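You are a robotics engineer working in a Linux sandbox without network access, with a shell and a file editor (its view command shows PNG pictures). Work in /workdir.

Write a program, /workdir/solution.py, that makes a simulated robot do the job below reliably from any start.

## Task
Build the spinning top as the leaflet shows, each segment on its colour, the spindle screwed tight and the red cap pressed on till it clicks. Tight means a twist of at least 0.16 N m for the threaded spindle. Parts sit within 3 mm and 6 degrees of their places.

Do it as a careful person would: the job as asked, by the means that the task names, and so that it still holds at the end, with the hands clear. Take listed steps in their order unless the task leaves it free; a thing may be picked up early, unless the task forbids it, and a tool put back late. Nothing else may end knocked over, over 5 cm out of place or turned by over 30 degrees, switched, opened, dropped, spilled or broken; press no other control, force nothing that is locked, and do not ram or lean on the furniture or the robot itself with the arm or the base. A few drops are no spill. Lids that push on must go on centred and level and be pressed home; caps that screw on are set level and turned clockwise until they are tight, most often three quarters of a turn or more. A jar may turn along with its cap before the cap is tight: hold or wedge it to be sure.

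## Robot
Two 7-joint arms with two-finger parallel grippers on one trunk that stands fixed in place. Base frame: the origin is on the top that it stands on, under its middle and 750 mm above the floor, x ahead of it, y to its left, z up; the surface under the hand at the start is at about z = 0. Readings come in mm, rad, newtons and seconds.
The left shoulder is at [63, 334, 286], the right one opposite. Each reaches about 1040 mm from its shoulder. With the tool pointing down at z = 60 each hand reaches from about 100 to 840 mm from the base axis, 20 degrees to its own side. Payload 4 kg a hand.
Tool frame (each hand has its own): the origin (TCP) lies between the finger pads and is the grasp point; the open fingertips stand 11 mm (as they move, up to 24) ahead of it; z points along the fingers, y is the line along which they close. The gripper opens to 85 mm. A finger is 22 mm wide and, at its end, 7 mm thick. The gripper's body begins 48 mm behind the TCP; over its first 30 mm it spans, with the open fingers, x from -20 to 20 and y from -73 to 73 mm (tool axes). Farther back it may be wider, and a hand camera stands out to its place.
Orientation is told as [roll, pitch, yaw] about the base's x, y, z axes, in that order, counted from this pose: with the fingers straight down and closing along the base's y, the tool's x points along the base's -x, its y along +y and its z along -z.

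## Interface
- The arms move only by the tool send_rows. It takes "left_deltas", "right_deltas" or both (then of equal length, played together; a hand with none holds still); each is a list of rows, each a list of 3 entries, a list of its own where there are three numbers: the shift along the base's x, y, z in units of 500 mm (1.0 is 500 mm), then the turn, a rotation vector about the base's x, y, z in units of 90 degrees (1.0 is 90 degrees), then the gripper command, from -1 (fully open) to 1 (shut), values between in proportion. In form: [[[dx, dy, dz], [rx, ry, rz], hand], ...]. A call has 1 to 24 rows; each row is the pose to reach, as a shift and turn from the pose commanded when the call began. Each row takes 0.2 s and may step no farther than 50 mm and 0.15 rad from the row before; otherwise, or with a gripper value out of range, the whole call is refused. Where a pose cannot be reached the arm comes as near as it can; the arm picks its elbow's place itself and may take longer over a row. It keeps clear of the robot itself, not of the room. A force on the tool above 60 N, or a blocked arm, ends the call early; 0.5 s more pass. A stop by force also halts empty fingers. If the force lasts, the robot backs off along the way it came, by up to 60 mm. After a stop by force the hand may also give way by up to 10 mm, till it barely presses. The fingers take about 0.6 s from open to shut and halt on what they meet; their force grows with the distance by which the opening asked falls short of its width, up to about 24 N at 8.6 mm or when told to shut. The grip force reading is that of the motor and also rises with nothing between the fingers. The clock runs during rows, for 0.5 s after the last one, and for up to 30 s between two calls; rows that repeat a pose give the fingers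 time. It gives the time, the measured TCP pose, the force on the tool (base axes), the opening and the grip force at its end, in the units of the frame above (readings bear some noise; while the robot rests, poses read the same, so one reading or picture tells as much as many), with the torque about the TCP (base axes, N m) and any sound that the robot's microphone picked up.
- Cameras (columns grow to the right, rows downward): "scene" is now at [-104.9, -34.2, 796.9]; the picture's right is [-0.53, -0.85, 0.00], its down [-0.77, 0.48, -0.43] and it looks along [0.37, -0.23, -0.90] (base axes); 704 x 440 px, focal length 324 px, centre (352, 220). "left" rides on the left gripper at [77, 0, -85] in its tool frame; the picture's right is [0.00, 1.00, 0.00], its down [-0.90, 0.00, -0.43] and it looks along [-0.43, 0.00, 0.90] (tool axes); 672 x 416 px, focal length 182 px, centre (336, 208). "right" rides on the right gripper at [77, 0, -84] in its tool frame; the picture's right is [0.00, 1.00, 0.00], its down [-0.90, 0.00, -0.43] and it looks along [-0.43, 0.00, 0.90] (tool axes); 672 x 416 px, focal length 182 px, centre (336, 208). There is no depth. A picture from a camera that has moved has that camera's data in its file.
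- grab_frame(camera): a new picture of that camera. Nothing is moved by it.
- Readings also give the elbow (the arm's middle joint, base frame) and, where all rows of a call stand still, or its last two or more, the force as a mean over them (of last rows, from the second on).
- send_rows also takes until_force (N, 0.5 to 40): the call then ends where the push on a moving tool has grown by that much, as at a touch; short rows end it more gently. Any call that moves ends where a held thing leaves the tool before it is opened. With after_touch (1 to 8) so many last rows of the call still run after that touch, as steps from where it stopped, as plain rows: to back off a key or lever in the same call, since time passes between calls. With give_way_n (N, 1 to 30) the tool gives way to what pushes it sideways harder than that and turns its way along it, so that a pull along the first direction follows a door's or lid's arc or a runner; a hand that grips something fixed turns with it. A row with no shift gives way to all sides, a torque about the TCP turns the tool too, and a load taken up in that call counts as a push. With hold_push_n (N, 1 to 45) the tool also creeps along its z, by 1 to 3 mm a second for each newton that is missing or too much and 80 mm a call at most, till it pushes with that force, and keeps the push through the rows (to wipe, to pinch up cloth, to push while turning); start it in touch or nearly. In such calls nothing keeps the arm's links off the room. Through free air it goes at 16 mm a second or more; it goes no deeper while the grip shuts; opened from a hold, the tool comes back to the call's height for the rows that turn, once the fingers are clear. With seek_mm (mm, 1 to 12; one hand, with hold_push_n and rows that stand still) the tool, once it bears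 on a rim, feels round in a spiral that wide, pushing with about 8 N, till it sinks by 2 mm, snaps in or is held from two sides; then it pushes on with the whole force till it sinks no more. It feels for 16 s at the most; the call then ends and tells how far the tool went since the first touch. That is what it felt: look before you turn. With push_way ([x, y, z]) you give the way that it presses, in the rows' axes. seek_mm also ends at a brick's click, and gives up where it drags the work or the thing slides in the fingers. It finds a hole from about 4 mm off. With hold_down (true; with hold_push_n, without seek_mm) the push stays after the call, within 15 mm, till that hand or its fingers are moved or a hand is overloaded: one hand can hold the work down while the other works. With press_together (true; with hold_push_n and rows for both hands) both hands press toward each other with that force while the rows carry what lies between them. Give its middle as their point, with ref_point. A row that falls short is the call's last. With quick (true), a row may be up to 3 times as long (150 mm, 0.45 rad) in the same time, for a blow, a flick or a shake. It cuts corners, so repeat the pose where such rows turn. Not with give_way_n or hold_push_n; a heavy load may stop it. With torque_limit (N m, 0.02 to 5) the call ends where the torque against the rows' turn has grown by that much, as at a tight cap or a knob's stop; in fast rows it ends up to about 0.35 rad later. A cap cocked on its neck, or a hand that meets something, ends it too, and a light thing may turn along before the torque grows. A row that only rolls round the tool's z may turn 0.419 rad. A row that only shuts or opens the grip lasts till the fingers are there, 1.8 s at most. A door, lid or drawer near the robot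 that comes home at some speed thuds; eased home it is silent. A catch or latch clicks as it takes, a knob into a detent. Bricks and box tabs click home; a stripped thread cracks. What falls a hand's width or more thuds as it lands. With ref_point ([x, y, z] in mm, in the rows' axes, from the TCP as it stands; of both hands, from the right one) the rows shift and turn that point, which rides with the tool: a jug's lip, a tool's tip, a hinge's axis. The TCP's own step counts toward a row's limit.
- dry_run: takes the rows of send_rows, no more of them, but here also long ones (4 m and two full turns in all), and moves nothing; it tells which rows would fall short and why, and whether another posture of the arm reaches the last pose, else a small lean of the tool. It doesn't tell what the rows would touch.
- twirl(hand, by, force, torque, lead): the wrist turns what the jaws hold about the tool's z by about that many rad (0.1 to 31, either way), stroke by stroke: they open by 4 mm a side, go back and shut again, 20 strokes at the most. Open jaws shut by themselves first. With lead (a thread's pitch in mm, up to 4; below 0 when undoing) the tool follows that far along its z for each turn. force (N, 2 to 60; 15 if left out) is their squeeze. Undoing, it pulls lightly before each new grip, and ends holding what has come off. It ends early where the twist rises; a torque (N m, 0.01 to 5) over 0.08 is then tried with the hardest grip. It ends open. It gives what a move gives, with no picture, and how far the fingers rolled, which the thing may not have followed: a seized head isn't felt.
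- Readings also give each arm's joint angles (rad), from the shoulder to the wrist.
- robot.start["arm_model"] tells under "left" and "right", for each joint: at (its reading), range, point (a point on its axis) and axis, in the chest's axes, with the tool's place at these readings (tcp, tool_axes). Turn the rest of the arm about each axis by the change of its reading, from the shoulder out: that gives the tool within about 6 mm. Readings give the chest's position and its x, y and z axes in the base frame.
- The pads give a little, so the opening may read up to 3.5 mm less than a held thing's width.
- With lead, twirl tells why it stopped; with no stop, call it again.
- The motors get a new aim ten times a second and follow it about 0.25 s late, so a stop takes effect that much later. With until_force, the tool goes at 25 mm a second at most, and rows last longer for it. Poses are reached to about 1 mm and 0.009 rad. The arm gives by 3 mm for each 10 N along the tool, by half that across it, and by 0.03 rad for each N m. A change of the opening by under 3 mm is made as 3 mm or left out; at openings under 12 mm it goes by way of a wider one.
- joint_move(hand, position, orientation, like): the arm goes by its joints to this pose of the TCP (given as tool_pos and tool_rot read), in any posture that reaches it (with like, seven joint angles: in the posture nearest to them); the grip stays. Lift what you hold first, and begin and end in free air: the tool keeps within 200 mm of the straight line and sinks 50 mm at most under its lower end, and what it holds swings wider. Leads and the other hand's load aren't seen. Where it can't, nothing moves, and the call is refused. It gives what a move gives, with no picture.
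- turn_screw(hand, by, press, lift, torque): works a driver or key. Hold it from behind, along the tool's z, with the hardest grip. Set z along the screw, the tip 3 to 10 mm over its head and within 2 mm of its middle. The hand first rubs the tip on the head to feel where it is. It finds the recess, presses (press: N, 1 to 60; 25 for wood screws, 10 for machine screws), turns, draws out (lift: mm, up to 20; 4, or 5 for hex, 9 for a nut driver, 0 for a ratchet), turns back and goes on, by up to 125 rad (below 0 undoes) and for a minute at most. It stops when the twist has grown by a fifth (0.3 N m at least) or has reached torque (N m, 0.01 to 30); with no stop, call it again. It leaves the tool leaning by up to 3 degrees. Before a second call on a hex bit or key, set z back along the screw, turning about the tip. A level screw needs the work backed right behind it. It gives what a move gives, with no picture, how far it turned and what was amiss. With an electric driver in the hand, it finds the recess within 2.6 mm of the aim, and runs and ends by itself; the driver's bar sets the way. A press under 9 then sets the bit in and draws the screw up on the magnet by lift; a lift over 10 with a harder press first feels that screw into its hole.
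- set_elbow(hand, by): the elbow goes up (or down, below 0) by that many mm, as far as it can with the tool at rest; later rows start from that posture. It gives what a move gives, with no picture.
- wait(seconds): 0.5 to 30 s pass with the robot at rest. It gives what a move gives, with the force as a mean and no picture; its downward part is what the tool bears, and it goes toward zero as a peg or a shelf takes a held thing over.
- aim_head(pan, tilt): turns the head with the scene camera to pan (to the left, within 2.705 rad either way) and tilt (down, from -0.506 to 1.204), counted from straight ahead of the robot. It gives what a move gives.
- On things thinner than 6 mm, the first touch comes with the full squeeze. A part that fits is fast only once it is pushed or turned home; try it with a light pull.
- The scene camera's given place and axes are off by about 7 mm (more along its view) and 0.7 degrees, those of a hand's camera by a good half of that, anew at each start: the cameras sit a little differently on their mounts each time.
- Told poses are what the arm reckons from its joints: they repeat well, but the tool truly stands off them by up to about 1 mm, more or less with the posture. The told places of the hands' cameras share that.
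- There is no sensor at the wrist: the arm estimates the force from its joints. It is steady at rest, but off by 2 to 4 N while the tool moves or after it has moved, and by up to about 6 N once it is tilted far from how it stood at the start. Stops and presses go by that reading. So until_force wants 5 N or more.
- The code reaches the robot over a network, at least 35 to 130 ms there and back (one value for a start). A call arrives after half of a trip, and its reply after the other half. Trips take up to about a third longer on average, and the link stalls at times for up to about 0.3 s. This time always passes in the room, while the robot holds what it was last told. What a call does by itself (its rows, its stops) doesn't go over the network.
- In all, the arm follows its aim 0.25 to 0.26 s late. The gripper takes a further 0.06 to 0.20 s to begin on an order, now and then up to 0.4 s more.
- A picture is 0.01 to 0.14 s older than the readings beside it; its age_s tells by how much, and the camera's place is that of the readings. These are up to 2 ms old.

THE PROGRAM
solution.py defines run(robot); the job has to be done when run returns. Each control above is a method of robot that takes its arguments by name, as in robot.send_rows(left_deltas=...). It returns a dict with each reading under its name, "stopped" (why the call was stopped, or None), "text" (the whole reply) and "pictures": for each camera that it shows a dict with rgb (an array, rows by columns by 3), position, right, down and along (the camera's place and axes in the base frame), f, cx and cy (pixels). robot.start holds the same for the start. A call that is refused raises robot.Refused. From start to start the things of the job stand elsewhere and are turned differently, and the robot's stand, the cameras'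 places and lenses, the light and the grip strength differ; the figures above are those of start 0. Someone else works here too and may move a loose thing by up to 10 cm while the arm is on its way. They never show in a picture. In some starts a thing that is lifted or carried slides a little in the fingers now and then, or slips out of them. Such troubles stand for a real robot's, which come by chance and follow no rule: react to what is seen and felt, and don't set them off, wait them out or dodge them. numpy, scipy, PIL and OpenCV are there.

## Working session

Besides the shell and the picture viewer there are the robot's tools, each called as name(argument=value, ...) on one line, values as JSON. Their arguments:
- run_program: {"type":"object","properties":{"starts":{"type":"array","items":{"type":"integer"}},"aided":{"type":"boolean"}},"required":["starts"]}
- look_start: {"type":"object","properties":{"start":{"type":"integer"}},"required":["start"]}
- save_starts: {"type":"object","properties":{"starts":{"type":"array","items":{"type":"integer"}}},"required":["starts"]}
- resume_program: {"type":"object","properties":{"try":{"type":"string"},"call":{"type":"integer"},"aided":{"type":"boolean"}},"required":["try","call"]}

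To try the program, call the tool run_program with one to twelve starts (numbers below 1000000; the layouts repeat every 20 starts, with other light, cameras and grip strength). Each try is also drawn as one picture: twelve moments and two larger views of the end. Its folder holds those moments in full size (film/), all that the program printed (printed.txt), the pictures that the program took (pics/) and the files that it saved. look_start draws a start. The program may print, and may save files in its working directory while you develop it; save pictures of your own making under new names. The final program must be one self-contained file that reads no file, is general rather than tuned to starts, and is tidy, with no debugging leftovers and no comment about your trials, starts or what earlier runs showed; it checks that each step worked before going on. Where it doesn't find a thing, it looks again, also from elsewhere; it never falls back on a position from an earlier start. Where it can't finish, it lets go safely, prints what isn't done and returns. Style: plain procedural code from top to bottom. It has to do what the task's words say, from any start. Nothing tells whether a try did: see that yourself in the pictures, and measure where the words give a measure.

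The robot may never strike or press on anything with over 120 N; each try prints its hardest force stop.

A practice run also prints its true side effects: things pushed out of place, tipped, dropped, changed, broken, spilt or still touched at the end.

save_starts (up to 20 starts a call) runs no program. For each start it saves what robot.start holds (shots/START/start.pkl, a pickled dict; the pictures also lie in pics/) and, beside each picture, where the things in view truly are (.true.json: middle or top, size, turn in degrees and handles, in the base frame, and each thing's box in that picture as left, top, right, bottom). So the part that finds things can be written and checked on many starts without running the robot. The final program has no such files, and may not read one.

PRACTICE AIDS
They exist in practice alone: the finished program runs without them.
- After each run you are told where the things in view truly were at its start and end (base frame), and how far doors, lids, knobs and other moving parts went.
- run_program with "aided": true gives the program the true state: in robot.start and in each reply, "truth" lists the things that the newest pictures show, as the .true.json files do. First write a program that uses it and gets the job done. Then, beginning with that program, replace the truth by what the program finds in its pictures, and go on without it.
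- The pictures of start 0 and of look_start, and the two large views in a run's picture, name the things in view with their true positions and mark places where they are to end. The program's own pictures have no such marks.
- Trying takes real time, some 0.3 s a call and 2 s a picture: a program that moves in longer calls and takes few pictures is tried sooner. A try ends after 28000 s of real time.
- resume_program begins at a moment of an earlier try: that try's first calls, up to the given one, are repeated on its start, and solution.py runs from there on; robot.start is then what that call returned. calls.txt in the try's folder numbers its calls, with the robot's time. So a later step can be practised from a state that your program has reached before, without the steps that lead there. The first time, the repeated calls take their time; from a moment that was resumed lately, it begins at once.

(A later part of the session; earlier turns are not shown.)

```bash
cd /workdir; cat src/b_vision.py
```

```text
# ---------------------------------------------------------------- pictures

# Hue ranges in the plane of log(R/G), log(B/G), with the mat's colour at the origin.
HUES = {"red": (-11, 22), "orange": (-48, -11), "yellow": (-95, -48), "green": (-155, -110), "blue": (85, 150)}
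# Weights of R, G and B under which a thing is brighter than what lies round it.
CONTRAST = {"red": (0.3, -1, 0), "orange": (0.3, 0, -1), "yellow": (0.6, 0, -0.75), "blue": (-1, 0, 0.3),
            "green": (-0.7, 0.4, -0.7), "grey": (0.8, -1.6, 1.0), "white": (0.5, -0.8, 0.3)}


def told_frame(picture):
    return frame(picture["position"], np.stack([picture[k] for k in ("right", "down", "along")], 1))


def view_of(picture, camera):
    """A picture with its camera's frame and the robot's pose at that moment; a hand's camera rides on its tool."""
    told = tool_frame(camera) @ job["camera in tool"][camera] if camera in HANDS else told_frame(picture)
    view = {"rgb": picture["rgb"].astype(np.float32), "told": told, "f": picture["f"], "camera": camera,
            "centre": np.array([picture["cx"], picture["cy"]]) - 0.5,
            "arms": [c for hand in HANDS if hand != camera for c in arm_capsules(hand)], "fingers": []}
    if camera in HANDS:
        view["tool"] = tool_frame(camera)
        view["arms"] += arm_capsules(camera)[:2]
        half = job["reading"][camera + "_grip_width"] / 2
        tip = fingertip(2 * half)
        for s in (-1, 1):
            pad = box((-11, 11), (s * half, s * (half + 8)), (tip - 38, tip))
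            link = box((-14, 14), (s * (half + 4), s * (half + 24)), (tip - 60, tip - 36))
            root = box((-20, 20), (s * 8, s * 73), (-78, -70))
            view["fingers"] += [pad, np.vstack([link, box((-8, 8), (s * (half + 10),), (tip - 12,))]),
                                np.vstack([link, root])]
        view["fingers"] = [apply(view["tool"], p) for p in view["fingers"] + [box((-15, 15), (-38, 38), (-48, -78))]]
    return mounted(view, job["mount"][camera])


def mounted(view, mount):
    """The view with its camera's mounting error put right."""
    return dict(view, eye=view["told"] @ frame(mount[:3], turn_by(mount[3:6])))


def project(view, points):
    local = (np.asarray(points, float) - view["eye"][:3, 3]) @ view["eye"][:3, :3]
    return view["centre"] + view["f"] * local[..., :2] / np.maximum(local[..., 2:], 5.0)


def on_plane(view, pixels, z):
    """Where the pixels' rays meet the level plane at z; far away for rays that do not."""
    flat = (np.asarray(pixels, float) - view["centre"]) / view["f"]
    rays = np.concatenate([flat, np.ones_like(flat[..., :1])], -1) @ view["eye"][:3, :3].T
    eye = view["eye"][:3, 3]
    return eye + rays * (z - eye[2]) / np.minimum(rays[..., 2:], -1e-3)


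def sample(image, pixels, blend=cv2.INTER_LINEAR):
    pixels = pixels.astype(np.float32)
    return cv2.remap(image, pixels[..., 0], pixels[..., 1], blend, borderMode=cv2.BORDER_CONSTANT)


def paint(view, pieces, size=None, corner=(0, 0)):
    """A mask of convex pieces, of the whole picture or of a window."""
    mask = np.zeros(size or view["rgb"].shape[:2], np.uint8)
    for piece in pieces:
        pixels = np.clip(project(view, piece) - corner, -20000, 20000)
        cv2.fillConvexPoly(mask, cv2.convexHull(np.round(pixels * 8).astype(np.int32)), 1, shift=3)
    return mask


def capsule_points(view, capsule):
    """Points on the part of a capsule that lies before the camera."""
    a, b, radius = capsule
    eye = view["eye"]
    ball = np.vstack([ring(radius, 0, 12), ring(radius, 0, 12)[:, ::-1], ring(radius, 0, 12)[:, (0, 2, 1)]])
    points = (np.linspace(a, b, 8)[:, None] + ball).reshape(-1, 3)
    return points[(points - eye[:3, 3]) @ eye[:3, 2] > 20]


def colours(view):
    """Masks of the colours in a view, all judged against the mat's own colour."""
    if "colours" in view:
        return view["colours"]
    logs = np.log(cv2.GaussianBlur(view["rgb"], (0, 0), 0.8) + 6)
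    rows, columns = np.mgrid[:logs.shape[0]:4, :logs.shape[1]:4]
    spots, some = on_plane(view, np.stack([columns, rows], -1), 0.0), logs[::4, ::4]
    some = some[(np.hypot(spots[..., 0] - 250, spots[..., 1]) < 750) & (some[..., 1] > np.log(45))]
    tint = some[:, (0, 2)] - some[:, 1:2]
    greenness = -tint.sum(1)
    centre = np.median(tint[abs(greenness - np.percentile(greenness, 85)) < 0.03], axis=0)
    for _ in range(3):
        mat = np.linalg.norm(tint - centre, axis=1) < 0.06
        centre = np.median(tint[mat], axis=0)
    light = logs.mean(-1) - np.median(some[mat].mean(1))
    a, b = logs[..., 0] - logs[..., 1] - centre[0], logs[..., 2] - logs[..., 1] - centre[1]
    hue, strength = np.degrees(np.arctan2(b, a)), np.hypot(a, b)
    masks = {name: (hue > low) & (hue <= high) & (light > -1.7) & (strength > (0.22 if name == "green" else 0.36))
             for name, (low, high) in HUES.items()}
    a, b = cv2.GaussianBlur(a, (0, 0), 0.8), cv2.GaussianBlur(b, (0, 0), 0.8)
    masks["plain"] = (a > -0.03) & (b > 0) & (a + b > 0.125) & (np.hypot(a, b) < 0.36) & (light > -1.2)
    masks["strength"], masks["blueness"] = strength, b - a
    coloured = cv2.dilate(np.uint8(np.any([masks[name] for name in HUES], axis=0)), np.ones((9, 9), np.uint8))
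    masks["grey"] = masks["plain"] & (coloured == 0)
    masks["mat"] = (np.hypot(a, b) < 0.085) & (light > -0.9)
    weight = cv2.GaussianBlur(masks["mat"].astype(np.float32), (0, 0), 20) + 1e-3
    masks["light"] = light - cv2.GaussianBlur(light * masks["mat"], (0, 0), 20) / weight
    view["colours"] = masks
    return masks


def coloured_like(view, name):
    masks = colours(view)
    return masks["red"] | masks["orange"] if name in ("sleeve", "cap") else masks[COLOUR[name]]


def blobs(mask, least=6):
    """The pixels (column, row) of each patch of a mask."""
    mask = cv2.morphologyEx(mask.astype(np.uint8), cv2.MORPH_CLOSE, np.ones((3, 3), np.uint8))
    count, labels, stats, _ = cv2.connectedComponentsWithStats(mask)
    found = []
    for label in range(1, count):
        left, top, width, height, area = stats[label]
        if area >= least:
            found.append(np.argwhere(labels[top:top + height, left:left + width] == label)[:, ::-1] + (left, top))
    return found


def hidden(view, with_body=True):
    """A mask of what the robot, the leaflet and the stand cover."""
    pieces = [capsule_points(view, capsule) for capsule in view["arms"] + MAST]
    pieces = [piece for piece in pieces if len(piece) > 2] + view["fingers"]
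    if "leaflet" in job:
        pieces.append(leaflet_corners(job["leaflet"]))
    if with_body and view["camera"] in job["body"]:
        stand = [box((-58, 58), (-58, 58), (0, 8)), lathe((55, 8), (58, 90), corners=6), lathe((14, 90), (14, job["top"]))]
        pieces += [apply(job["body"][view["camera"]], piece) for piece in stand]
    return paint(view, pieces) > 0


# ---------------------------------------------------------------- finding things

def find_mat(view):
    """The mat's extent: least x, greatest x, least y, greatest y."""
    xs, ys = np.arange(-400.0, 1000, 10), np.arange(-1100.0, 1100, 10)
    grid = np.stack(np.meshgrid(xs, ys, [0.0], indexing="ij"), -1)[:, :, 0]
    mat = sample(colours(view)["mat"].astype(np.uint8), project(view, grid), cv2.INTER_NEAREST)
    cells = max(blobs(cv2.morphologyEx(mat, cv2.MORPH_OPEN, np.ones((3, 3), np.uint8))), key=len)
    return np.r_[np.percentile(xs[cells[:, 1]], (0.3, 99.7)), np.percentile(ys[cells[:, 0]], (0.3, 99.7))]


def find_leaflet(view):
    """x, y and yaw of the leaflet: its face is bright and plain within its outline."""
    masks = colours(view)
    seen = ~paint(view, [p for p in (capsule_points(view, c) for c in view["arms"]) if len(p) > 2]).astype(bool)
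    paper = np.clip(masks["light"], -0.3, 0.4) + 0.4 * masks["grey"] - 0.2 * masks["mat"]
    layers = np.dstack([paper * seen, seen]).astype(np.float32)
    corners = leaflet_corners((0, 0, 0))
    inside, outside = [], []
    for i, count in enumerate((16, 12, 8, 12)):
        a, b = corners[i], corners[(i + 1) % 4]
        inward = corners[(i + 2) % 4] - b
        inward /= np.linalg.norm(inward)
        edge = a + np.linspace(0.04, 0.96, count)[:, None] * (b - a)
        inside.append(edge + 5 * inward)
        outside.append(edge - 7 * inward)
    rims = np.vstack(inside + outside)
    best = np.array([520.0, 0.0, 0.0])
    for spans, steps in (((260, 480, 0.6), (8, 12, 0.05)), ((10, 14, 0.06), (2, 2, 0.01))):
        xs, ys, yaws = [c + np.arange(-s, s + d / 2, d) for c, s, d in zip(best, spans, steps)]
        shifts = np.stack(np.meshgrid(xs, ys, [0.0]), -1).reshape(-1, 3)
        top = -np.inf
        for yaw in yaws:
            values = sample(layers, project(view, shifts[:, None] + rims @ turn_z(yaw).T))
            within, without = np.split(values, 2, axis=1)
            score = ((within[..., 0] - without[..., 0]) * within[..., 1] * without[..., 1]).mean(1)
            if score.max() > top:
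                top, best = score.max(), np.r_[shifts[score.argmax(), :2], yaw]
    return best if top > 0.15 else None


def find_body(view):
    """The body's frame from its three colour patches; its x points to the red one."""
    free = ~hidden(view, with_body=False)
    spots = [[on_plane(view, blob.mean(0), FLOOR_Z) for blob in blobs(colours(view)[colour] & free)]
             for colour in SEGMENTS]
    best, least = None, 9.0
    for trio in ((r, y, b) for r in spots[0] for y in spots[1] if np.linalg.norm(r - y) < 80 for b in spots[2]):
        centre = np.mean(trio, axis=0)
        spokes = np.array([turn_z(-i * 2 * PI / 3) @ (spot - centre) for i, spot in enumerate(trio)])
        yaw = bearing(spokes.mean(0))
        misfit = np.linalg.norm(spokes - turn_z(yaw) @ (33.0, 0, 0), axis=1).max()
        if misfit < least:
            best, least = frame(centre * (1, 1, 0), turn_z(yaw)), misfit
    return best


def searchable(view, spots, near, within):
    """Whether spots lie on the mat, close enough to the camera, and near a given point."""
    low_x, high_x, low_y, high_y = job["mat"]
    x, y, eye = spots[..., 0], spots[..., 1], view["eye"][:3, 3]
    reach = np.inf if view["camera"] == "scene" or near is not None else min(1.6 * eye[2], 480.0)
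    good = (low_x < x) & (x < high_x) & (low_y < y) & (y < high_y) & (np.hypot(x - eye[0], y - eye[1]) < reach)
    local = (spots - np.r_[job["leaflet"][:2], 0]) @ turn_z(job["leaflet"][2])
    good &= (local[..., 0] < 5 - LEAFLET_DEPTH / 2) | (abs(local[..., 1]) > LEAFLET_WIDTH / 2 + 10)
    return good if near is None else good & (np.hypot(x - near[0], y - near[1]) < within)


def find_lid(view, near, within):
    """Where the clear lid may stand, told by its boss: a pale ring round a dark hole."""
    limits = job["mat"] if near is None else np.repeat(near[:2], 2) + np.array([-1, 1, -1, 1]) * (within + 30)
    grid = np.stack(np.meshgrid(np.arange(*limits[:2], 1.5), np.arange(*limits[2:], 1.5), [36.0]), -1)[:, :, 0]
    pixels, light = project(view, grid), np.clip(colours(view)["light"], -1, 0.6)
    free = (sample(np.uint8(~view["hidden"]), pixels, cv2.INTER_NEAREST) > 0) & searchable(view, grid, near, within)
    plan = sample(light, pixels)
    x, y = np.meshgrid(np.arange(-16, 17) * 1.5, np.arange(-16, 17) * 1.5)

    def sectors(inner, outer, count):
        band = (np.hypot(x, y) >= inner) & (np.hypot(x, y) <= outer)
        kernels = [np.float32(band & (np.floor(np.arctan2(y, x) / (2 * PI) % 1 * count) == k)) for k in range(count)]
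        return np.sort([cv2.filter2D(plan, -1, kernel / kernel.sum()) for kernel in kernels], axis=0)

    boss = sectors(7, 11, 6)[:3].mean(0)
    shade = 0.0 if near is None else 0.3
    score = np.minimum(boss - sectors(0, 3, 1)[0], boss - sectors(17, 22, 6)[2] + shade) * free
    found = []
    for i, j in np.argwhere((score > 0.11) & (score == cv2.dilate(score, np.ones((15, 15), np.uint8)))):
        shades = sample(light, project(view, grid[i, j] + ring(13.3, 0, 72))[None])[0]
        yaw = np.angle(shades @ np.exp(6j * np.arange(72) * 2 * PI / 72)) / 6
        found.append((min(0.3 + 1.3 * score[i, j], 0.95), frame(grid[i, j] * (1, 1, 0), turn_z(yaw))))
    return sorted(found, key=lambda f: -f[0])


def match_blob(view, name, blob, covered):
    """For each way to rest, the frame in which a part covers a blob best, as (share of overlap, frame)."""
    pieces, centre = SHAPE[name], blob.mean(0)
    spot = on_plane(view, centre, np.vstack(pieces)[:, 2].mean())
    reach = int(np.abs(project(view, spot + box((-50, 50), (-50, 50), (-20, 50))) - centre).max().clip(0, 200)) + 4
    corner, size = np.round(centre).astype(int) - reach, (2 * reach, 2 * reach)
    window = cv2.warpAffine(np.uint8(~covered), np.float32([[1, 0, -corner[0]], [0, 1, -corner[1]]]), size)
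    shown = np.zeros(size, np.uint8)
    if name in ("ballast", "sleeve", "cap"):
        cv2.fillConvexPoly(shown, cv2.convexHull((blob - corner).astype(np.int32)), 1)
    else:
        within = blob[(np.abs(blob - corner - reach + 0.5) < reach).all(1)] - corner
        shown[within[:, 1], within[:, 0]] = 1
    shown &= window
    if not shown.any():
        return []
    centre = np.argwhere(shown).mean(0)[::-1] + corner

    def overlap(yaw, rest):
        place = resting(name, 0, 0, yaw, rest)
        height = apply(place, np.vstack(pieces)).mean(0)
        place[:2, 3] = (on_plane(view, centre, height[2]) - height)[:2]
        for _ in range(3):
            drawn = paint(view, [apply(place, piece) for piece in pieces], size, corner)
            moments = cv2.moments(drawn & window, True)
            if not moments["m00"]:
                return 0.0, place
            at = np.array([moments["m10"], moments["m01"]]) / moments["m00"] + corner
            place[:2, 3] += (on_plane(view, centre, height[2]) - on_plane(view, at, height[2]))[:2]
        share = (drawn & shown).sum() / ((drawn & window) | shown).sum() - 0.06 * (rest != RESTS[name][0])
        return share * min(1.0, 0.4 + 0.8 * moments["m00"] / drawn.sum()), place

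    matches, any_rest = [], name in ("spindle", "sleeve") or name in job["unsure"]
    for rest in RESTS[name] if any_rest else RESTS[name][:1]:
        yaws = np.arange(0, 2 * PI, 0.2) if rest[0] or name in SEGMENTS else [0.0]
        yaw = max(yaws, key=lambda y: overlap(y, rest)[0])
        matches.append(max((overlap(yaw + d, rest) for d in (0, -0.05, 0.05, -0.1, 0.1)), key=lambda m: m[0]))
    return matches


def find_part(view, name, near=None, within=150.0):
    """Where a loose part may rest on the mat, as (share of overlap, frame), the best first."""
    if "hidden" not in view:
        view["hidden"] = hidden(view)
    if name == "lid":
        return find_lid(view, near, within)
    masks, covered, pieces, found = colours(view), view["hidden"], SHAPE[name], []
    for blob in blobs(coloured_like(view, name) & ~covered):
        if COLOUR[name] in HUES:
            strength = masks["strength"][blob[:, 1], blob[:, 0]]
            blob = blob[strength > 0.45 * np.percentile(strength, 80)]
        spot = on_plane(view, blob.mean(0), np.vstack(pieces)[:, 2].mean())
        if not searchable(view, spot, near, within):
            continue
        area = paint(view, [apply(resting(name, spot[0], spot[1], 0, RESTS[name][0]), p) for p in pieces]).sum()
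        if area < 20 or not 0.2 < len(blob) / area < 2.2 or masks[COLOUR[name]][blob[:, 1], blob[:, 0]].mean() < 0.4:
            continue
        trust = 1 - 0.5 * (name == "ballast") * (masks["light"][blob[:, 1], blob[:, 0]] > 0.3).mean()
        found += [(trust * share, place) for share, place in match_blob(view, name, blob, covered) if trust * share > 0.35]
    return sorted(found, key=lambda f: -f[0])


# ---------------------------------------------------------------- fitting outlines

def edge_samples(view, features):
    """Points along the visible outlines of features, each (points, colour weights, kind).

    A "solid" hides the outlines of the other solids and is brighter than its ground. So is a "face",
    which shows from one side only, and a "patch", which need not be convex. A "brink" may also be a
    step in shade either way, "metal" is a solid with such brinks, and a "line" is a thin bright one.
    """
    pixels = [project(view, points).astype(np.float32) for points, _, _ in features]
    loops = [np.arange(len(p)) if f[2] == "patch" else cv2.convexHull(p, returnPoints=False)[:, 0]
             for p, f in zip(pixels, features)]
    if "screen" not in view:
        view["screen"] = cv2.dilate(paint(view, view["fingers"]), np.ones((5, 5), np.uint8))
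    samples, first = [], np.cumsum([0] + [len(p) for p in pixels])
    for k, (loop, (_, weights, kind)) in enumerate(zip(loops, features)):
        if kind == "face" and cv2.contourArea(pixels[k], True) > -12:
            continue
        corners = pixels[k][loop]
        sides = np.roll(corners, -1, 0) - corners
        lengths = np.linalg.norm(sides, axis=1) + 1e-9
        ends = np.r_[0, np.cumsum(lengths)]
        run = np.arange(0, min(ends[-1], 2000), 1.5)
        i = np.searchsorted(ends, run, side="right") - 1
        share = (run - ends[i]) / lengths[i]
        spots = corners[i] + share[:, None] * sides[i]
        normals = sides[i, ::-1] * (1, -1) / lengths[i, None] * np.sign(cv2.contourArea(corners, True))
        keep = (lengths[i] < 8) | (np.minimum(share, 1 - share) * lengths[i] > 2)
        keep &= sample(1 - view["screen"], spots[None], cv2.INTER_NEAREST)[0] > 0
        for j, other in enumerate(features):
            if j != k and kind == other[2] in ("solid", "metal"):
                keep &= np.array([cv2.pointPolygonTest(pixels[j][loops[j]], (float(u), float(v)), True) < -1.5
                                  for u, v in spots])
        if keep.any():
            samples.append((first[k] + loop[i][keep], first[k] + np.roll(loop, -1)[i][keep], share[keep],
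                            spots[keep], normals[keep], weights, kind))
    return samples


def seek_edges(view, spots, normals, weights, kind, reach):
    """The nearest strong edge across each spot: how far off it is, and whether there is one."""
    steps = np.arange(-reach - 1.5, reach + 1.51, 0.25)
    across = spots[:, None] + steps[:, None] * normals[:, None]
    tangent = (normals[:, ::-1] * (1, -1))[:, None]
    profile = sum(sample(view["rgb"], across + k * tangent, cv2.INTER_CUBIC) for k in (-0.8, 0, 0.8)) / 3
    if kind == "line":
        response = (profile[:, 6:-6] - (profile[:, :-12] + profile[:, 12:]) / 2) @ weights
    else:
        step = profile[:, 3:-9] - profile[:, 9:-3]
        response = step @ weights
        if kind in ("brink", "metal"):
            response = np.hypot(step @ np.float32((0.3, 0.59, 0.11)), np.maximum(response, 0))
    peak, rows = response.argmax(1), np.arange(len(spots))
    inner = np.clip(peak, 1, response.shape[1] - 2)
    before, top, after = (response[rows, inner + d] for d in (-1, 0, 1))
    offset = steps[6 + inner] + 0.125 * np.clip((before - after) / np.minimum(before - 2 * top + after, -1e-6), -2, 2)
    return offset, (peak == inner) & (top > max(3.5, 0.25 * np.percentile(top, 75)))


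def fit(model, spread, reaches=(5, 3, 2, 1.5, 1.5)):
    """Finds the change of a model's numbers that lays its outlines on the edges in its views.

    model(change) gives a list of (view, features); spread is how far each number is thought to be
    off, 0 holding it. Each outline may also swell or shrink a little, as blur makes it.
    Returns the change and the share of the outlines that lies on an edge.
    """
    spread = np.asarray(spread, float)
    free, change = np.flatnonzero(spread), np.zeros(len(spread))

    def pixels(numbers):
        return np.vstack([project(view, points) for view, features in model(numbers) for points, _, _ in features])

    for reach in reaches:
        parts, start, total = [], 0, 0
        for view, features in model(change):
            for a, b, share, spots, normals, weights, kind in edge_samples(view, features):
                offset, good = seek_edges(view, spots, normals, np.array(weights, np.float32), kind, reach)
                edges, outline = spots + offset[:, None] * normals, np.full(len(good), len(parts))
                parts.append([v[good] for v in (start + a, start + b, share, edges, normals, outline)])
                total += len(good)
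            start += sum(len(points) for points, _, _ in features)
        if sum(len(part[0]) for part in parts) < 12:
            return change, 0.0
        a, b, share, edges, normals, outline = (np.concatenate(v) for v in zip(*parts))

        def misses(numbers):
            at = pixels(numbers)
            return ((at[a] + share[:, None] * (at[b] - at[a]) - edges) * normals).sum(1)

        miss = misses(change)
        slopes = [(misses(change + np.eye(len(spread))[k] * spread * 0.01) - miss) / 0.01 for k in free]
        slopes = np.stack(slopes + [0.25 * (outline == k) for k in range(len(parts))], 1)
        step, so_far = np.zeros(slopes.shape[1]), np.r_[change[free] / spread[free], np.zeros(len(parts))]
        for scale in (reach, reach / 2, reach / 3, reach / 4, reach / 4):
            weight = 1 / (1 + ((miss + slopes @ step) / scale) ** 2) ** 2
            step = -np.linalg.solve((slopes.T * weight) @ slopes + np.eye(len(step)), (slopes.T * weight) @ miss + so_far)
        change[free] += step[:len(free)] * spread[free]
    return change, (np.abs(miss + slopes @ step) < 0.7).sum() / total


def part_features(name, place):
    """The outlines that show where a part is."""
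    weights, dark = CONTRAST[COLOUR[name]], (-0.4, -0.3, -0.3)
    if name == "lid":
        features = [(ring(14.2, 36, 6), weights, "brink"), (ring(5.3, 36), dark, "face")]
    elif name == "yellow" and not lies(place):
        features = [(level(SEGMENT_OUTLINE, 7.5), weights, "brink")]
    elif name == "ballast" and not lies(place):
        features = [(ring(21.7, 5.8), weights, "solid"), (SHAPE[name][1], weights, "solid"), (ring(4.9, 25.7), dark, "face")]
    else:
        features = [(piece, weights, "metal" if name == "ballast" else "solid") for piece in SHAPE[name]]
        features += [(ring(5.2, 0.3)[::-1], dark, "face")] * int(shows_hole(name, place))
    return [(apply(place, points), weights, kind) for points, weights, kind in features]


def fit_part(views, name, place, spread, reaches=(5, 3, 2, 1.5, 1.5)):
    """Refines a part's frame; spread is for its shift and turn along the base's axes."""
    change, quality = fit(lambda c: [(view, part_features(name, nudge(place, c))) for view in views], spread, reaches)
    return nudge(place, change), quality


def hole_is_dark(view, place):
    """Whether a view shows a dark hole in the middle of a part's underside."""
    hole, brim = (np.median(sample(view["rgb"], project(view, apply(place, ring(r, 0)))[None])[0, :, 0]) for r in (3, 8))
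    return hole < 0.7 * brim


def steel_in_bowl(view):
    """The share of the bowl round the post that is bluer than the bare deck, as the ballast's steel is."""
    deck = level([[30, -5], [30, 5], [36, -4], [36, 4], [42, 0]], FLOOR_Z)
    deck = np.vstack([deck @ turn_z(turn).T for turn in (PI / 3, PI, -PI / 3)])
    deck, bowl = (sample(colours(view)["blueness"], project(view, apply(job["body"][view["camera"]], points))[None])
                  for points in (deck, lathe((12, 61), (15, 61), (18, 61))))
    return (bowl > np.median(deck) + 0.045).mean()


def body_features(body, bare=SEGMENTS):
    """The body's rim and those of its patches that are still bare."""
    features = [(apply(body, ring(RIM_RADIUS, RIM_Z, 6)), (0.5, 0, 0.5), "line")]
    weights = {"red": (1, -1, 0), "yellow": (0.5, 0.5, -1), "blue": (-1, 0, 1)}
    return features + [(apply(body, patch_points(i)), weights[colour], "patch")
                       for i, colour in enumerate(SEGMENTS) if colour in bare]


def fit_mount(views, body):
    """A hand camera's mounting error and the body's frame, from views of the body from several sides."""
    def model(change):
        features = body_features(nudge(body, change[6:]))
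        return [(mounted(view, change[:6]), features) for view in views]

    change, quality = fit(model, (4, 4, 4, 0.01, 0.01, 0.01, 10, 10, 0.4, 0, 0, 0.1), (8, 5, 3, 2, 1.5, 1.5))
    return change[:6], nudge(body, change[6:]), quality


def body_seen(view, name, held):
    """The body's frame as it looks past a held part, which takes out the error of the arm's posture."""
    body, bare = job["body"][view["camera"]], SEGMENTS[max(0, ORDER.index(name) - 1):]
    view = {key: value for key, value in view.items() if key != "screen"}
    view["fingers"] = view["fingers"] + [apply(view["tool"] @ held, piece) for piece in SHAPE[name]]
    change, quality = fit(lambda c: [(view, body_features(nudge(body, c), bare))], (2, 2, 0, 0, 0, 0.04), (4, 3, 2, 1.5))
    log("  body", change[:2].round(2), round(np.degrees(change[5]), 1), round(quality, 2))  # DEV
    return nudge(body, change) if quality > 0.7 else body


def has_moved(name, before, after, by):
    points = np.vstack(SHAPE[name])
    return np.linalg.norm(apply(before, points) - apply(after, points), axis=1).max() > by


def fit_held(view, name, held, way, start, spread, reaches=(4, 3, 2, 1.5)):
    """Refines a held part's frame in the tool by four numbers: shifts along x, y and a way, and a turn about z."""
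    def moved(change):
        x, y, along, turn = start + change
        return nudge(held, np.r_[(x, y, 0) + along * way, 0, 0, turn])

    change, quality = fit(lambda c: [(view, part_features(name, view["tool"] @ moved(c)))], spread, reaches)
    return moved(change), quality


def find_slide(view, name, held):
    """A held part's frame in the tool: the one given, unless the view shows that it has slid or turned."""
    down, spins = -view["tool"][2, :3] * (1, 0, 1), name in SEGMENTS
    starts = [(0, 0, drop, 0) for drop in (0, 5, 10, 15, -5)]
    starts += [(0, 0, 0, turn) for turn in (-0.24, -0.12, 0.12, 0.24) if spins]
    _, as_before = fit_held(view, name, held, down, np.zeros(4), (0.3, 0.3, 0, 0.003 * spins), (2, 1.5))
    fits = [fit_held(view, name, held, down, start, (0, 0.2, 4, 0.08 * spins)) for start in starts]
    slid, quality = max(fits, key=lambda f: f[1])
    job["slide log"] = "%.2f %.2f %s %s" % (as_before, quality, (slid - held)[:3, 3].round(1), np.degrees(Rotation.from_matrix(slid[:3, :3] @ held[:3, :3].T).as_rotvec()).round())  # DEV
    gain = quality - as_before
    return slid if gain > 0.05 and has_moved(name, held, slid, 2.5 if gain < 0.25 else 1.2) else held
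```

```bash
cd /workdir; cat src/c_plan.py
```

```text
# ---------------------------------------------------------------- planning
# A pose is x, y, z, heading, pitch. The camera rides behind the heading, and with a pitch
# above 0 the hand leans forward over its fingers, so that the camera is on its upper side.

UPPER_ARM, FOREARM, WRIST = 420.8, 314.3, 309.5
HEADINGS = np.arange(24) * PI / 12


def pose_frame(pose):
    return frame(pose[:3], turn_z(pose[3]) @ turn_y(pose[4]) @ FINGERS_DOWN)


def pose_of(tool):
    heading = bearing(tool[:3, 1]) - PI / 2
    fingers = turn_z(-heading) @ tool[:3, 2]
    return np.r_[tool[:3, 3], heading, np.arctan2(-fingers[0], -fingers[2])]


def pose_now(hand):
    return pose_of(tool_frame(hand))


def raised(pose, by):
    return pose + (0, 0, by, 0, 0)


def shoulder(hand):
    return np.array([63.0, 334.0 * SIDE[hand], 286.0])


def station(hand, outward, radius, z):
    """A pose round the arm's own base, so far to its own side, with the camera facing the base."""
    around = SIDE[hand] * outward
    return np.r_[shoulder(hand)[:2] + radius * np.array([np.cos(around), np.sin(around)]), z, around + PI, 0.0]


def home(hand):
    """Where a hand waits: to its own side, as far as the wall allows."""
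    room = job["mat"][3] - 170 - shoulder("left")[1] if hand == "left" else np.inf
    return station(hand, np.arcsin(np.clip(room / 290, -0.15, 0.7)), 290.0, 380.0)


def other(hand):
    return HANDS[1 - HANDS.index(hand)]


def postures(hand, poses):
    """Joint angles that reach poses with the elbow up, and where elbow and wrist then are."""
    tools = np.array([pose_frame(pose) for pose in poses])
    wrist = tools[:, :3, 3] - WRIST * tools[:, :3, 2]
    span = wrist - shoulder(hand)
    length, around = np.linalg.norm(span, axis=1), bearing(span.T)
    bend = np.arccos(np.clip((length ** 2 - UPPER_ARM ** 2 - FOREARM ** 2) / (2 * UPPER_ARM * FOREARM), -1, 1))
    lean = np.arccos(span[:, 2] / length) - np.arctan2(FOREARM * np.sin(bend), UPPER_ARM + FOREARM * np.cos(bend))
    forearm = Rotation.from_euler("ZY", np.c_[around, lean + bend]).as_matrix()
    m = forearm.transpose(0, 2, 1) @ tools[:, :3, :3]
    angles = np.c_[-SIDE[hand] * around, lean, np.zeros(len(tools)), bend,
                   SIDE[hand] * np.arctan2(m[:, 1, 2], m[:, 0, 2]), np.arccos(np.clip(m[:, 2, 2], -1, 1)),
                   wrap(PI + SIDE[hand] * np.arctan2(m[:, 2, 1], -m[:, 2, 0]))]
    return angles, wrist - FOREARM * forearm[:, :, 2], wrist


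def joint_room(angles):
    """How far the joints stay from their ends and from folding the wrist straight."""
    return np.min([2.8 - abs(angles[:, 0]), 2.5 - angles[:, 3], angles[:, 3] - 0.45, 2.2 - abs(angles[:, 4]),
                   angles[:, 5] - 0.15, 1.92 - angles[:, 5], 2.8 - abs(angles[:, 6])], axis=0)


def hand_balls(opening):
    """The hand as balls (x, y, z, radius) in the tool frame; the pads come first."""
    half, tip = opening / 2, fingertip(opening)
    pads = np.c_[box((-11, 0, 11), (-half - 7, -half, half, half + 7), (tip, tip - 12, tip - 25)), np.zeros(36)]
    links = [(0, s * y, z, r) for s in (-1, 1) for y, z, r in (
        (half + 13, tip - 40, 15), (half + 22, tip - 54, 13), (45 + half / 2.1, -55, 14),
        (54 + half / 5, -80, 14), (20, -70, 25))]
    rest = [(0, 0, z, 46) for z in range(-95, -340, -35)]
    rest += [(80, -12, -97, 28), (80, 12, -97, 28), (50, 0, -120, 28), (55, -25, -175, 34), (55, 25, -175, 34)]
    return np.vstack([pads, links, rest])


def gap_to_cylinder(points, centre, radius, top):
    out = np.linalg.norm(points[..., :2] - centre[:2], axis=-1) - radius
    over = points[..., 2] - top
    return np.hypot(np.maximum(out, 0), np.maximum(over, 0)) + np.minimum(np.maximum(out, over), 0)


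def footprint(name, place):
    """Upright cylinders (centre, radius, top) that hold a loose part."""
    if name in SEGMENTS and lean_of(place) < 0.1:
        return [(apply(place, (0, y, 0)), r, 21) for y, r in ((-26, 16), (0, 24), (26, 16))]
    if name == "spindle" and lean_of(place) > 1:
        return [(apply(place, (0, 0, z)), r, top) for z, r, top in ((7, 16, 28), (30, 12, 16), (54, 12, 12))]
    points = apply(place, np.vstack(SHAPE[name]))
    centre = middle_of(name, place)
    return [(centre, np.linalg.norm((points - centre)[:, :2], axis=1).max(), points[:, 2].max())]


def gap_to_room(points, skip=()):
    """Distance of points from the walls, the leaflet, the top on its stand and the loose parts."""
    _, front, right, left = job["mat"]
    gaps = [front - 20 - points[..., 0], left - 20 - points[..., 1],
            np.maximum(points[..., 1] - right, points[..., 2] - 220)]
    x, y, yaw = job["leaflet"]
    local = (points - (x, y, 0)) @ turn_z(yaw)
    slope = np.arctan2(LEAFLET_HEIGHT, LEAFLET_DEPTH)
    face = local[..., 2] * np.cos(slope) - (local[..., 0] + LEAFLET_DEPTH / 2) * np.sin(slope)
    gaps.append(np.max([face, abs(local[..., 1]) - LEAFLET_WIDTH / 2, local[..., 2] - LEAFLET_HEIGHT,
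                        -local[..., 0] - LEAFLET_DEPTH / 2], axis=0) - 10)
    cylinders = [c for name, place in job["things"].items() if name not in skip for c in footprint(name, place)]
    gaps += [gap_to_cylinder(points, centre, radius + 4, top) for centre, radius, top in cylinders]
    if "body" not in skip:
        body = job["body"]["scene"]
        local = (points - body[:3, 3]) @ body[:3, :3]
        gaps += [np.maximum(abs(local[..., :2]).max(-1) - 60, local[..., 2] - 13),
                 gap_to_cylinder(points, body[:3, 3], 58, 88), gap_to_cylinder(points, body[:3, 3], 15, job["top"])]
    return np.min(gaps, axis=0)


def gap_to_robot(points, capsules):
    return np.min([distance_to_line(points, a, b) - radius for a, b, radius in capsules], axis=0)


def clearance(hand, poses, opening, skip=(), load=None):
    """For each pose: the least gap round the hand and its load, and the arm's joint angles."""
    tools = np.array([pose_frame(pose) for pose in poses])
    balls = hand_balls(opening)
    if load is not None:
        balls = np.vstack([np.c_[load, np.zeros(len(load))], balls])
    points = np.einsum("nij,kj->nki", tools[:, :3, :3], balls[:, :3]) + tools[:, None, :3, 3]
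    others = job["parked"][other(hand)] + MAST
    own = [(shoulder(hand) * (1, 1, 0), shoulder(hand), 52)]
    gaps = np.minimum(gap_to_room(points, skip), gap_to_robot(points, others + own))
    over_table = np.where(balls[:, 3] > 0, points[..., 2] - 4, np.where(points[..., 2] > -1.5, np.inf, -1))
    gaps = (np.minimum(gaps, over_table) - balls[:, 3]).min(1)
    angles, elbow, wrist = postures(hand, poses)
    links = np.concatenate([np.linspace(elbow, wrist, 6, axis=1),
                            np.linspace(0.6 * elbow + 0.4 * shoulder(hand), elbow, 3, axis=1)], axis=1)
    return np.minimum(gaps, np.minimum(gap_to_robot(links, others) - 35, gap_to_room(links) - 60).min(1)), angles


def pose_costs(hand, poses, opening, skip=(), load=None):
    """How awkward each pose is; infinite where it cannot be taken."""
    gaps, angles = clearance(hand, poses, opening, skip, load)
    room = joint_room(angles)
    cost = 3 * np.clip(1 - gaps / 30, 0, 1) ** 2 + 2 * np.clip(1 - room / 0.35, 0, 1) ** 2 + 0.2 * angles[:, 4] ** 2
    return np.where((gaps > 0) & (room > 0), cost, np.inf)


def column_costs(hand, poses, opening, skip=(), load=None, heights=(0, 30, 70)):
    """The same for coming straight down into each pose."""
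    return np.max([pose_costs(hand, raised(np.array(poses), by), opening, skip, load) for by in heights], axis=0)


def steps_between(a, b, pivot=None):
    """Poses in small steps from a to b: straight, or swinging round a pivot."""
    count = int(np.ceil(max(np.linalg.norm(b[:3] - a[:3]) / (30 if pivot is None else 24),
                            np.linalg.norm(b[3:] - a[3:]) / 0.11, 1e-9)))
    poses = np.linspace(a, b, count + 1)[1:]
    if pivot is not None:
        spoke_a, spoke_b, share = (a[:2] - pivot[:2]), (b[:2] - pivot[:2]), np.arange(1, count + 1) / count
        angle = bearing(spoke_a) + share * (bearing(spoke_b) - bearing(spoke_a))
        radius = (1 - share) * np.linalg.norm(spoke_a) + share * np.linalg.norm(spoke_b)
        poses[:, :2] = pivot[:2] + radius[:, None] * np.c_[np.cos(angle), np.sin(angle)]
    return poses


def routes(hand, start, goal, opening, skip=(), load=None):
    """Clear ways from pose to pose (up, across, down), the lowest and shortest first."""
    ends, end_angles = clearance(hand, [start, goal], opening, skip, load)
    if ends[1] < -3:
        return
    least_room = min(0.0, joint_room(end_angles).min()) - 0.02
    unwinds = SIDE[hand] * (end_angles[0, 6] - end_angles[1, 6] + end_angles[0, 0] - end_angles[1, 0])
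    turn = wrap(goal[3] - start[3] - unwinds)
    turns = [unwinds + turn] + [unwinds + turn - np.sign(turn) * 2 * PI] * int(abs(turn) > 1)
    for wanted, height in [(14, z) for z in (0, 110, 160, 220, 290, 370)] + [(2, z) for z in (160, 220, 290)]:
        for turn in turns:
            end = np.r_[goal[:3], start[3] + turn, goal[4]]
            a, b = (np.r_[pose[:2], max(pose[2], height), pose[3:]] for pose in (start, end))
            via = np.r_[320.0, 150.0 * SIDE[hand], max(a[2], b[2]), (a[3] + b[3]) / 2, 0]
            for across in ([steps_between(a, b)], [steps_between(a, b, shoulder(hand))],
                           [steps_between(a, via, shoulder(hand)), steps_between(via, b, shoulder(hand))]):
                path = np.vstack([steps_between(start, a)] + across + [steps_between(b, end)])
                gaps, angles = clearance(hand, path, opening, skip, load)
                if gaps.min() > min(wanted, ends.min() - 1) and joint_room(angles).min() > least_room and \
                        abs(np.diff(np.r_[end_angles[0, 6], angles[:, 6]])).max() < 1:
                    yield path


# How each part is held: the width between the pads, the height on its axis that they aim at,
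# and the height that they stay above while it stands.
GRIP = {colour: (12.0, 15.0, 9.5) for colour in SEGMENTS}
GRIP.update(ballast=(18.0, 19.0, 10.0), lid=(24.6, 30.0, 23.0), spindle=(26.0, 9.0, 3.5),
            sleeve=(22.0, 27.0, 14.0), cap=(26.0, 9.0, 3.0))
GRIP_LYING = {"ballast": (43.8, 3.0, 7.0), "spindle": (9.2, 33.0, 2.0), "sleeve": (22.0, 19.0, 2.5), "cap": (26.0, 8.0, 2.5)}
# A segment that lies on its knob is held by its faces if it is steep, and else by two edges.
GRIP_FACES, GRIP_EDGES = (24.0, 4.0, 23.0), (41.0, 4.0, 2.5)
SPARE = 16.0
HOVER = 14.0


def grip_of(name, place):
    if name in SEGMENTS and lean_of(place) > 1.9:
        return GRIP_FACES if lean_of(place) < 2.3 else GRIP_EDGES
    return GRIP_LYING[name] if name in GRIP_LYING and lies(place) else GRIP[name]


def grasp_pose(name, place, turn, pitch):
    """The pose that holds a part, with the heading turned so much from the part's own."""
    width, aim, floor = grip_of(name, place)
    heading, point = heading_of(place) + turn, apply(place, (0, 0, aim))
    across, _, back = (turn_z(heading) @ turn_y(pitch)).T
    if grip_of(name, place) is GRIP[name]:
        sine, cosine = across @ place[:3, 2], max(back @ place[:3, 2], 0.05)
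        depth = max((aim - floor - 11 * abs(sine)) / cosine, 4.0)
        point = point + across * (11 * abs(sine) + depth * cosine - aim + floor) * sine / (sine ** 2 + 1e-6)
    else:
        depth = min((point[2] - floor - 11 * abs(np.sin(pitch))) / np.cos(pitch), 16.0)
    return np.r_[point - back * (depth - fingertip(width)), heading, pitch]


def load_points(name, held):
    """Points on a held part, in the tool frame."""
    return apply(held, np.vstack([piece[::3] if len(piece) > 12 else piece for piece in SHAPE[name]]))


def seat_frames(hand, name):
    """The frames that a part may have on the top, at height 0."""
    body = job["body"][hand]
    if name in SEGMENTS:
        return [body @ frame(axes=turn_z(SEGMENTS.index(name) * 2 * PI / 3)) @ frame((SEGMENT_SEAT, 0, 0))]
    return [body @ frame(axes=turn_z(turn)) for turn in (HEADINGS[::4] if name == "lid" else HEADINGS)]


# The height of each part's underside when it is home.
SEAT_Z = dict({colour: 64.0 for colour in SEGMENTS}, ballast=55.0, lid=68.0, spindle=104.0, sleeve=120.0, cap=161.5)
# Where the spindle meets its thread and the cap its catch.
LANDING_Z = dict(SEAT_Z, spindle=111.3, cap=163.5)
STROKE = 2.65


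def easy_seats(hand, name, held):
    """A part's seats that a hand holding it so can come down on, as (cost, frame), the easiest first."""
    seats = [frame(UP * SEAT_Z[name]) @ seat for seat in seat_frames(hand, name)]
    poses = np.array([pose_of(seat @ np.linalg.inv(held)) for seat in seats])
    rise = job["top"] + HOVER - SEAT_Z[name]
    costs = column_costs(hand, poses, GRIP[name][0] + SPARE, ("body", name), heights=(0, rise))
    costs = costs + 0.05 * abs(postures(hand, poses)[0][:, 6])
    if name == "spindle":
        swings = [pose_costs(hand, poses - (0, 0, 0, swing, 0), 45, ("body", name)) for swing in np.linspace(0, STROKE, 9)]
        costs = costs + np.minimum(swings, 6).max(0)
    return [(costs[i], seats[i]) for i in np.argsort(costs) if np.isfinite(costs[i])]


def closing_turns(name, place):
    """The turns from a leaning part's own heading at which the jaws meet it squarely."""
    if grip_of(name, place) is GRIP_FACES:
        return [PI / 2]
    if grip_of(name, place) is GRIP_EDGES:
        pairs = [place[:3, :3] @ turn_z(side * PI / 6) for side in (-1, 1)]
        return [bearing(pair[:, 1]) - heading_of(place) for pair in pairs
                if abs(turn_z(bearing(pair[:, 1]))[:, 1] @ pair[:, 0]) > 0.83]
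    return [0.0] if has_heading(name, place) else HEADINGS[:12]


def ways_to_take(name, place):
    """Ways to take a part as (turn, pitch, pitch at which it is set down again or None to fit it at once).

    A leaning part is swung upright, a cap on its head is first laid on its side, and any may be just moved.
    """
    if lean_of(place) < 0.08:
        turns = HEADINGS[::4] if name == "lid" else HEADINGS
        exact = [side + d for side in (0, PI) for d in (0, -0.3, 0.3)] if name in SEGMENTS else turns
        return [(turn, 0.0, None) for turn in exact] + \
            [(turn, p, p) for turn in turns for p in np.radians((-45, -38, -30, -20, -10, 0, 10, 20, 30, 38, 45))]
    ways = []
    for turn in [turn + side for turn in closing_turns(name, place) for side in (0, PI)]:
        axis = turn_z(-heading_of(place) - turn) @ place[:3, 2]
        lean = np.arctan2(axis[0], axis[2])
        swing = lean - np.sign(lean) * PI / 2 if name == "cap" and abs(lean) > 2.3 else np.clip(lean, -1.75, 1.75)
        swings = [swing, -swing] if name == "sleeve" and abs(abs(lean) - PI / 2) < 0.1 or abs(lean) > 3.1 else [swing]
        if grip_of(name, place) is not GRIP_FACES:
            ways += [(turn, end + s, end) for s in swings for end in np.radians(np.arange(-50, 71, 5)) if -0.88 < end + s < 1.23]
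        over_plate = name in SEGMENTS and grip_of(name, place) is GRIP[name]
        ways += [(turn, p, p) for p in np.radians(np.arange(-30, 61, 15)) if lies(place) and not (over_plate and p * lean < 0)]
    return ways


def grasp_options(name, place, onward=False):
    """Ways to take a part as (cost, hand, turn, pitch, release), the best first; onward leaves out mere moves."""
    ways = [(turn, pitch, release) for turn, pitch, release in ways_to_take(name, place) if not onward or release != pitch]
    if not ways:
        return []
    poses = np.array([grasp_pose(name, place, turn, pitch) for turn, pitch, _ in ways])
    options = []
    for hand in job["hands"]:
        costs = column_costs(hand, poses, grip_of(name, place)[0] + SPARE, (name,))
        costs += np.linalg.norm(poses[:, :2] - shoulder(hand)[:2], axis=1) / 800
        seat_cost = None
        for cost, pose, (turn, pitch, release) in zip(costs, poses, ways):
            if not np.isfinite(cost):
                continue
            if release is None:
                if seat_cost is None or name in SEGMENTS:
                    seats = easy_seats(hand, name, np.linalg.inv(pose_frame(pose)) @ place)
                    seat_cost = seats[0][0] if seats else np.inf
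                cost += seat_cost + (abs(np.sin(turn)) * 2 if name in SEGMENTS else 0)
            elif release == pitch:
                cost += 5 + 3 * pitch ** 2
            else:
                cost += 0.3 * (pitch ** 2 + release ** 2)
            if np.isfinite(cost):
                cost += sum(n == name and h == hand and abs(wrap(t - pose[3])) < 0.6 for n, h, t in job["failed"]) * 2
                options.append((cost, hand, turn, pitch, release))
    return sorted(options, key=lambda option: option[0])


def set_down(name, place):
    """How a part comes to rest that is let go of in this frame just over the table."""
    upward = place[2, :3] if name in SEGMENTS else turn_y(lean_of(place))[2]
    rest = max(RESTS[name], key=lambda rest: resting(name, 0, 0, 0, rest)[2, :3] @ upward)
    yaw = bearing(place[:3, 2]) if rest[0] % 180 else bearing(place[:3, 1]) - PI / 2
    return resting(name, place[0, 3], place[1, 3], yaw, rest)


def on_table(name, held, pose):
    """The pose at the height at which a held part, or else the fingers, come down on the table."""
    tool = pose_frame(pose)
    part, pads = apply(tool @ held, np.vstack(SHAPE[name])), apply(tool, hand_balls(SPARE)[:36, :3])
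    return raised(pose, -min(part[:, 2].min(), pads[:, 2].min() - 1.5))


def spare_places(hand, name, held, start, pitch, width):
    """Poses that set a held part down on free mat, where it is easy to take next; the best first."""
    xs, ys = np.arange(120.0, 600, 35), np.arange(-630.0, 640, 35)
    spots = np.stack(np.meshgrid(xs, ys, [15.0]), -1).reshape(-1, 3)
    size = np.linalg.norm(np.vstack(SHAPE[name])[:, :2], axis=1).max() + 12
    room = np.minimum(gap_to_room(spots, (name,)), gap_to_robot(spots, MAST) - 60) - size
    away = {side: np.linalg.norm((spots - shoulder(side))[:, :2], axis=1) for side in HANDS}
    costs = 2 * np.clip(1 - room / 70, 0, 1) ** 2 + np.linalg.norm(spots[:, :2] - start[:2], axis=1) / 300
    costs[(room < 12) | (away[hand] < 290) | (away[hand] > 700) | (away[other(hand)] < 200)] = np.inf
    tool, load = pose_frame(np.r_[0, 0, 0, 0, pitch]), load_points(name, held)
    offset = np.r_[-middle_of(name, tool @ held)[:2], on_table(name, held, np.r_[0, 0, 0, 0, pitch])[2]]
    options = []
    for index in np.argsort(costs)[:np.isfinite(costs).sum()]:
        poses = np.array([np.r_[spots[index] * (1, 1, 0) + turn_z(h) @ offset, h, pitch] for h in HEADINGS])
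        totals = costs[index] + column_costs(hand, poses, width + SPARE, (name,), load)
        sweep = np.linspace(raised(poses, 60) * (1, 1, 1, 1, 0), raised(poses, 60), 10).reshape(-1, 5)
        totals[joint_room(postures(hand, sweep)[0]).reshape(10, -1).min(0) < 0] = np.inf
        options += [(totals[i], poses[i]) for i in np.argsort(totals)[:8:4] if np.isfinite(totals[i])]
        if len(options) > 80:
            break
    ranked = []
    for cost, pose in sorted(options, key=lambda option: option[0])[:60]:
        if next(routes(hand, start, raised(pose, 40), width, (name,), load), None) is not None:
            nexts = grasp_options(name, set_down(name, pose_frame(pose) @ held), onward=True)
            ranked.append((cost + (nexts[0][0] if nexts else 20), pose))
        if sum(total < cost + 1.5 for total, _ in ranked) >= 3:
            break
    return [pose for _, pose in sorted(ranked, key=lambda option: option[0])]


def grasp_plans(name, place):
    """The grasp options that the hand can come to and go on from, as (hand, turn, pitch, release)."""
    width, failed = grip_of(name, place)[0], set()
    for _, hand, turn, pitch, release in grasp_options(name, place):
        pose = grasp_pose(name, place, turn, pitch)
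        if (hand, pitch, release) in failed or \
                next(routes(hand, pose_now(hand), raised(pose, 70), width + SPARE), None) is None:
            continue
        held = np.linalg.inv(pose_frame(pose)) @ place
        if release is None or spare_places(hand, name, held, raised(pose, 40), release, width):
            yield hand, turn, pitch, release
        else:
            failed.add((hand, pitch, release))
```

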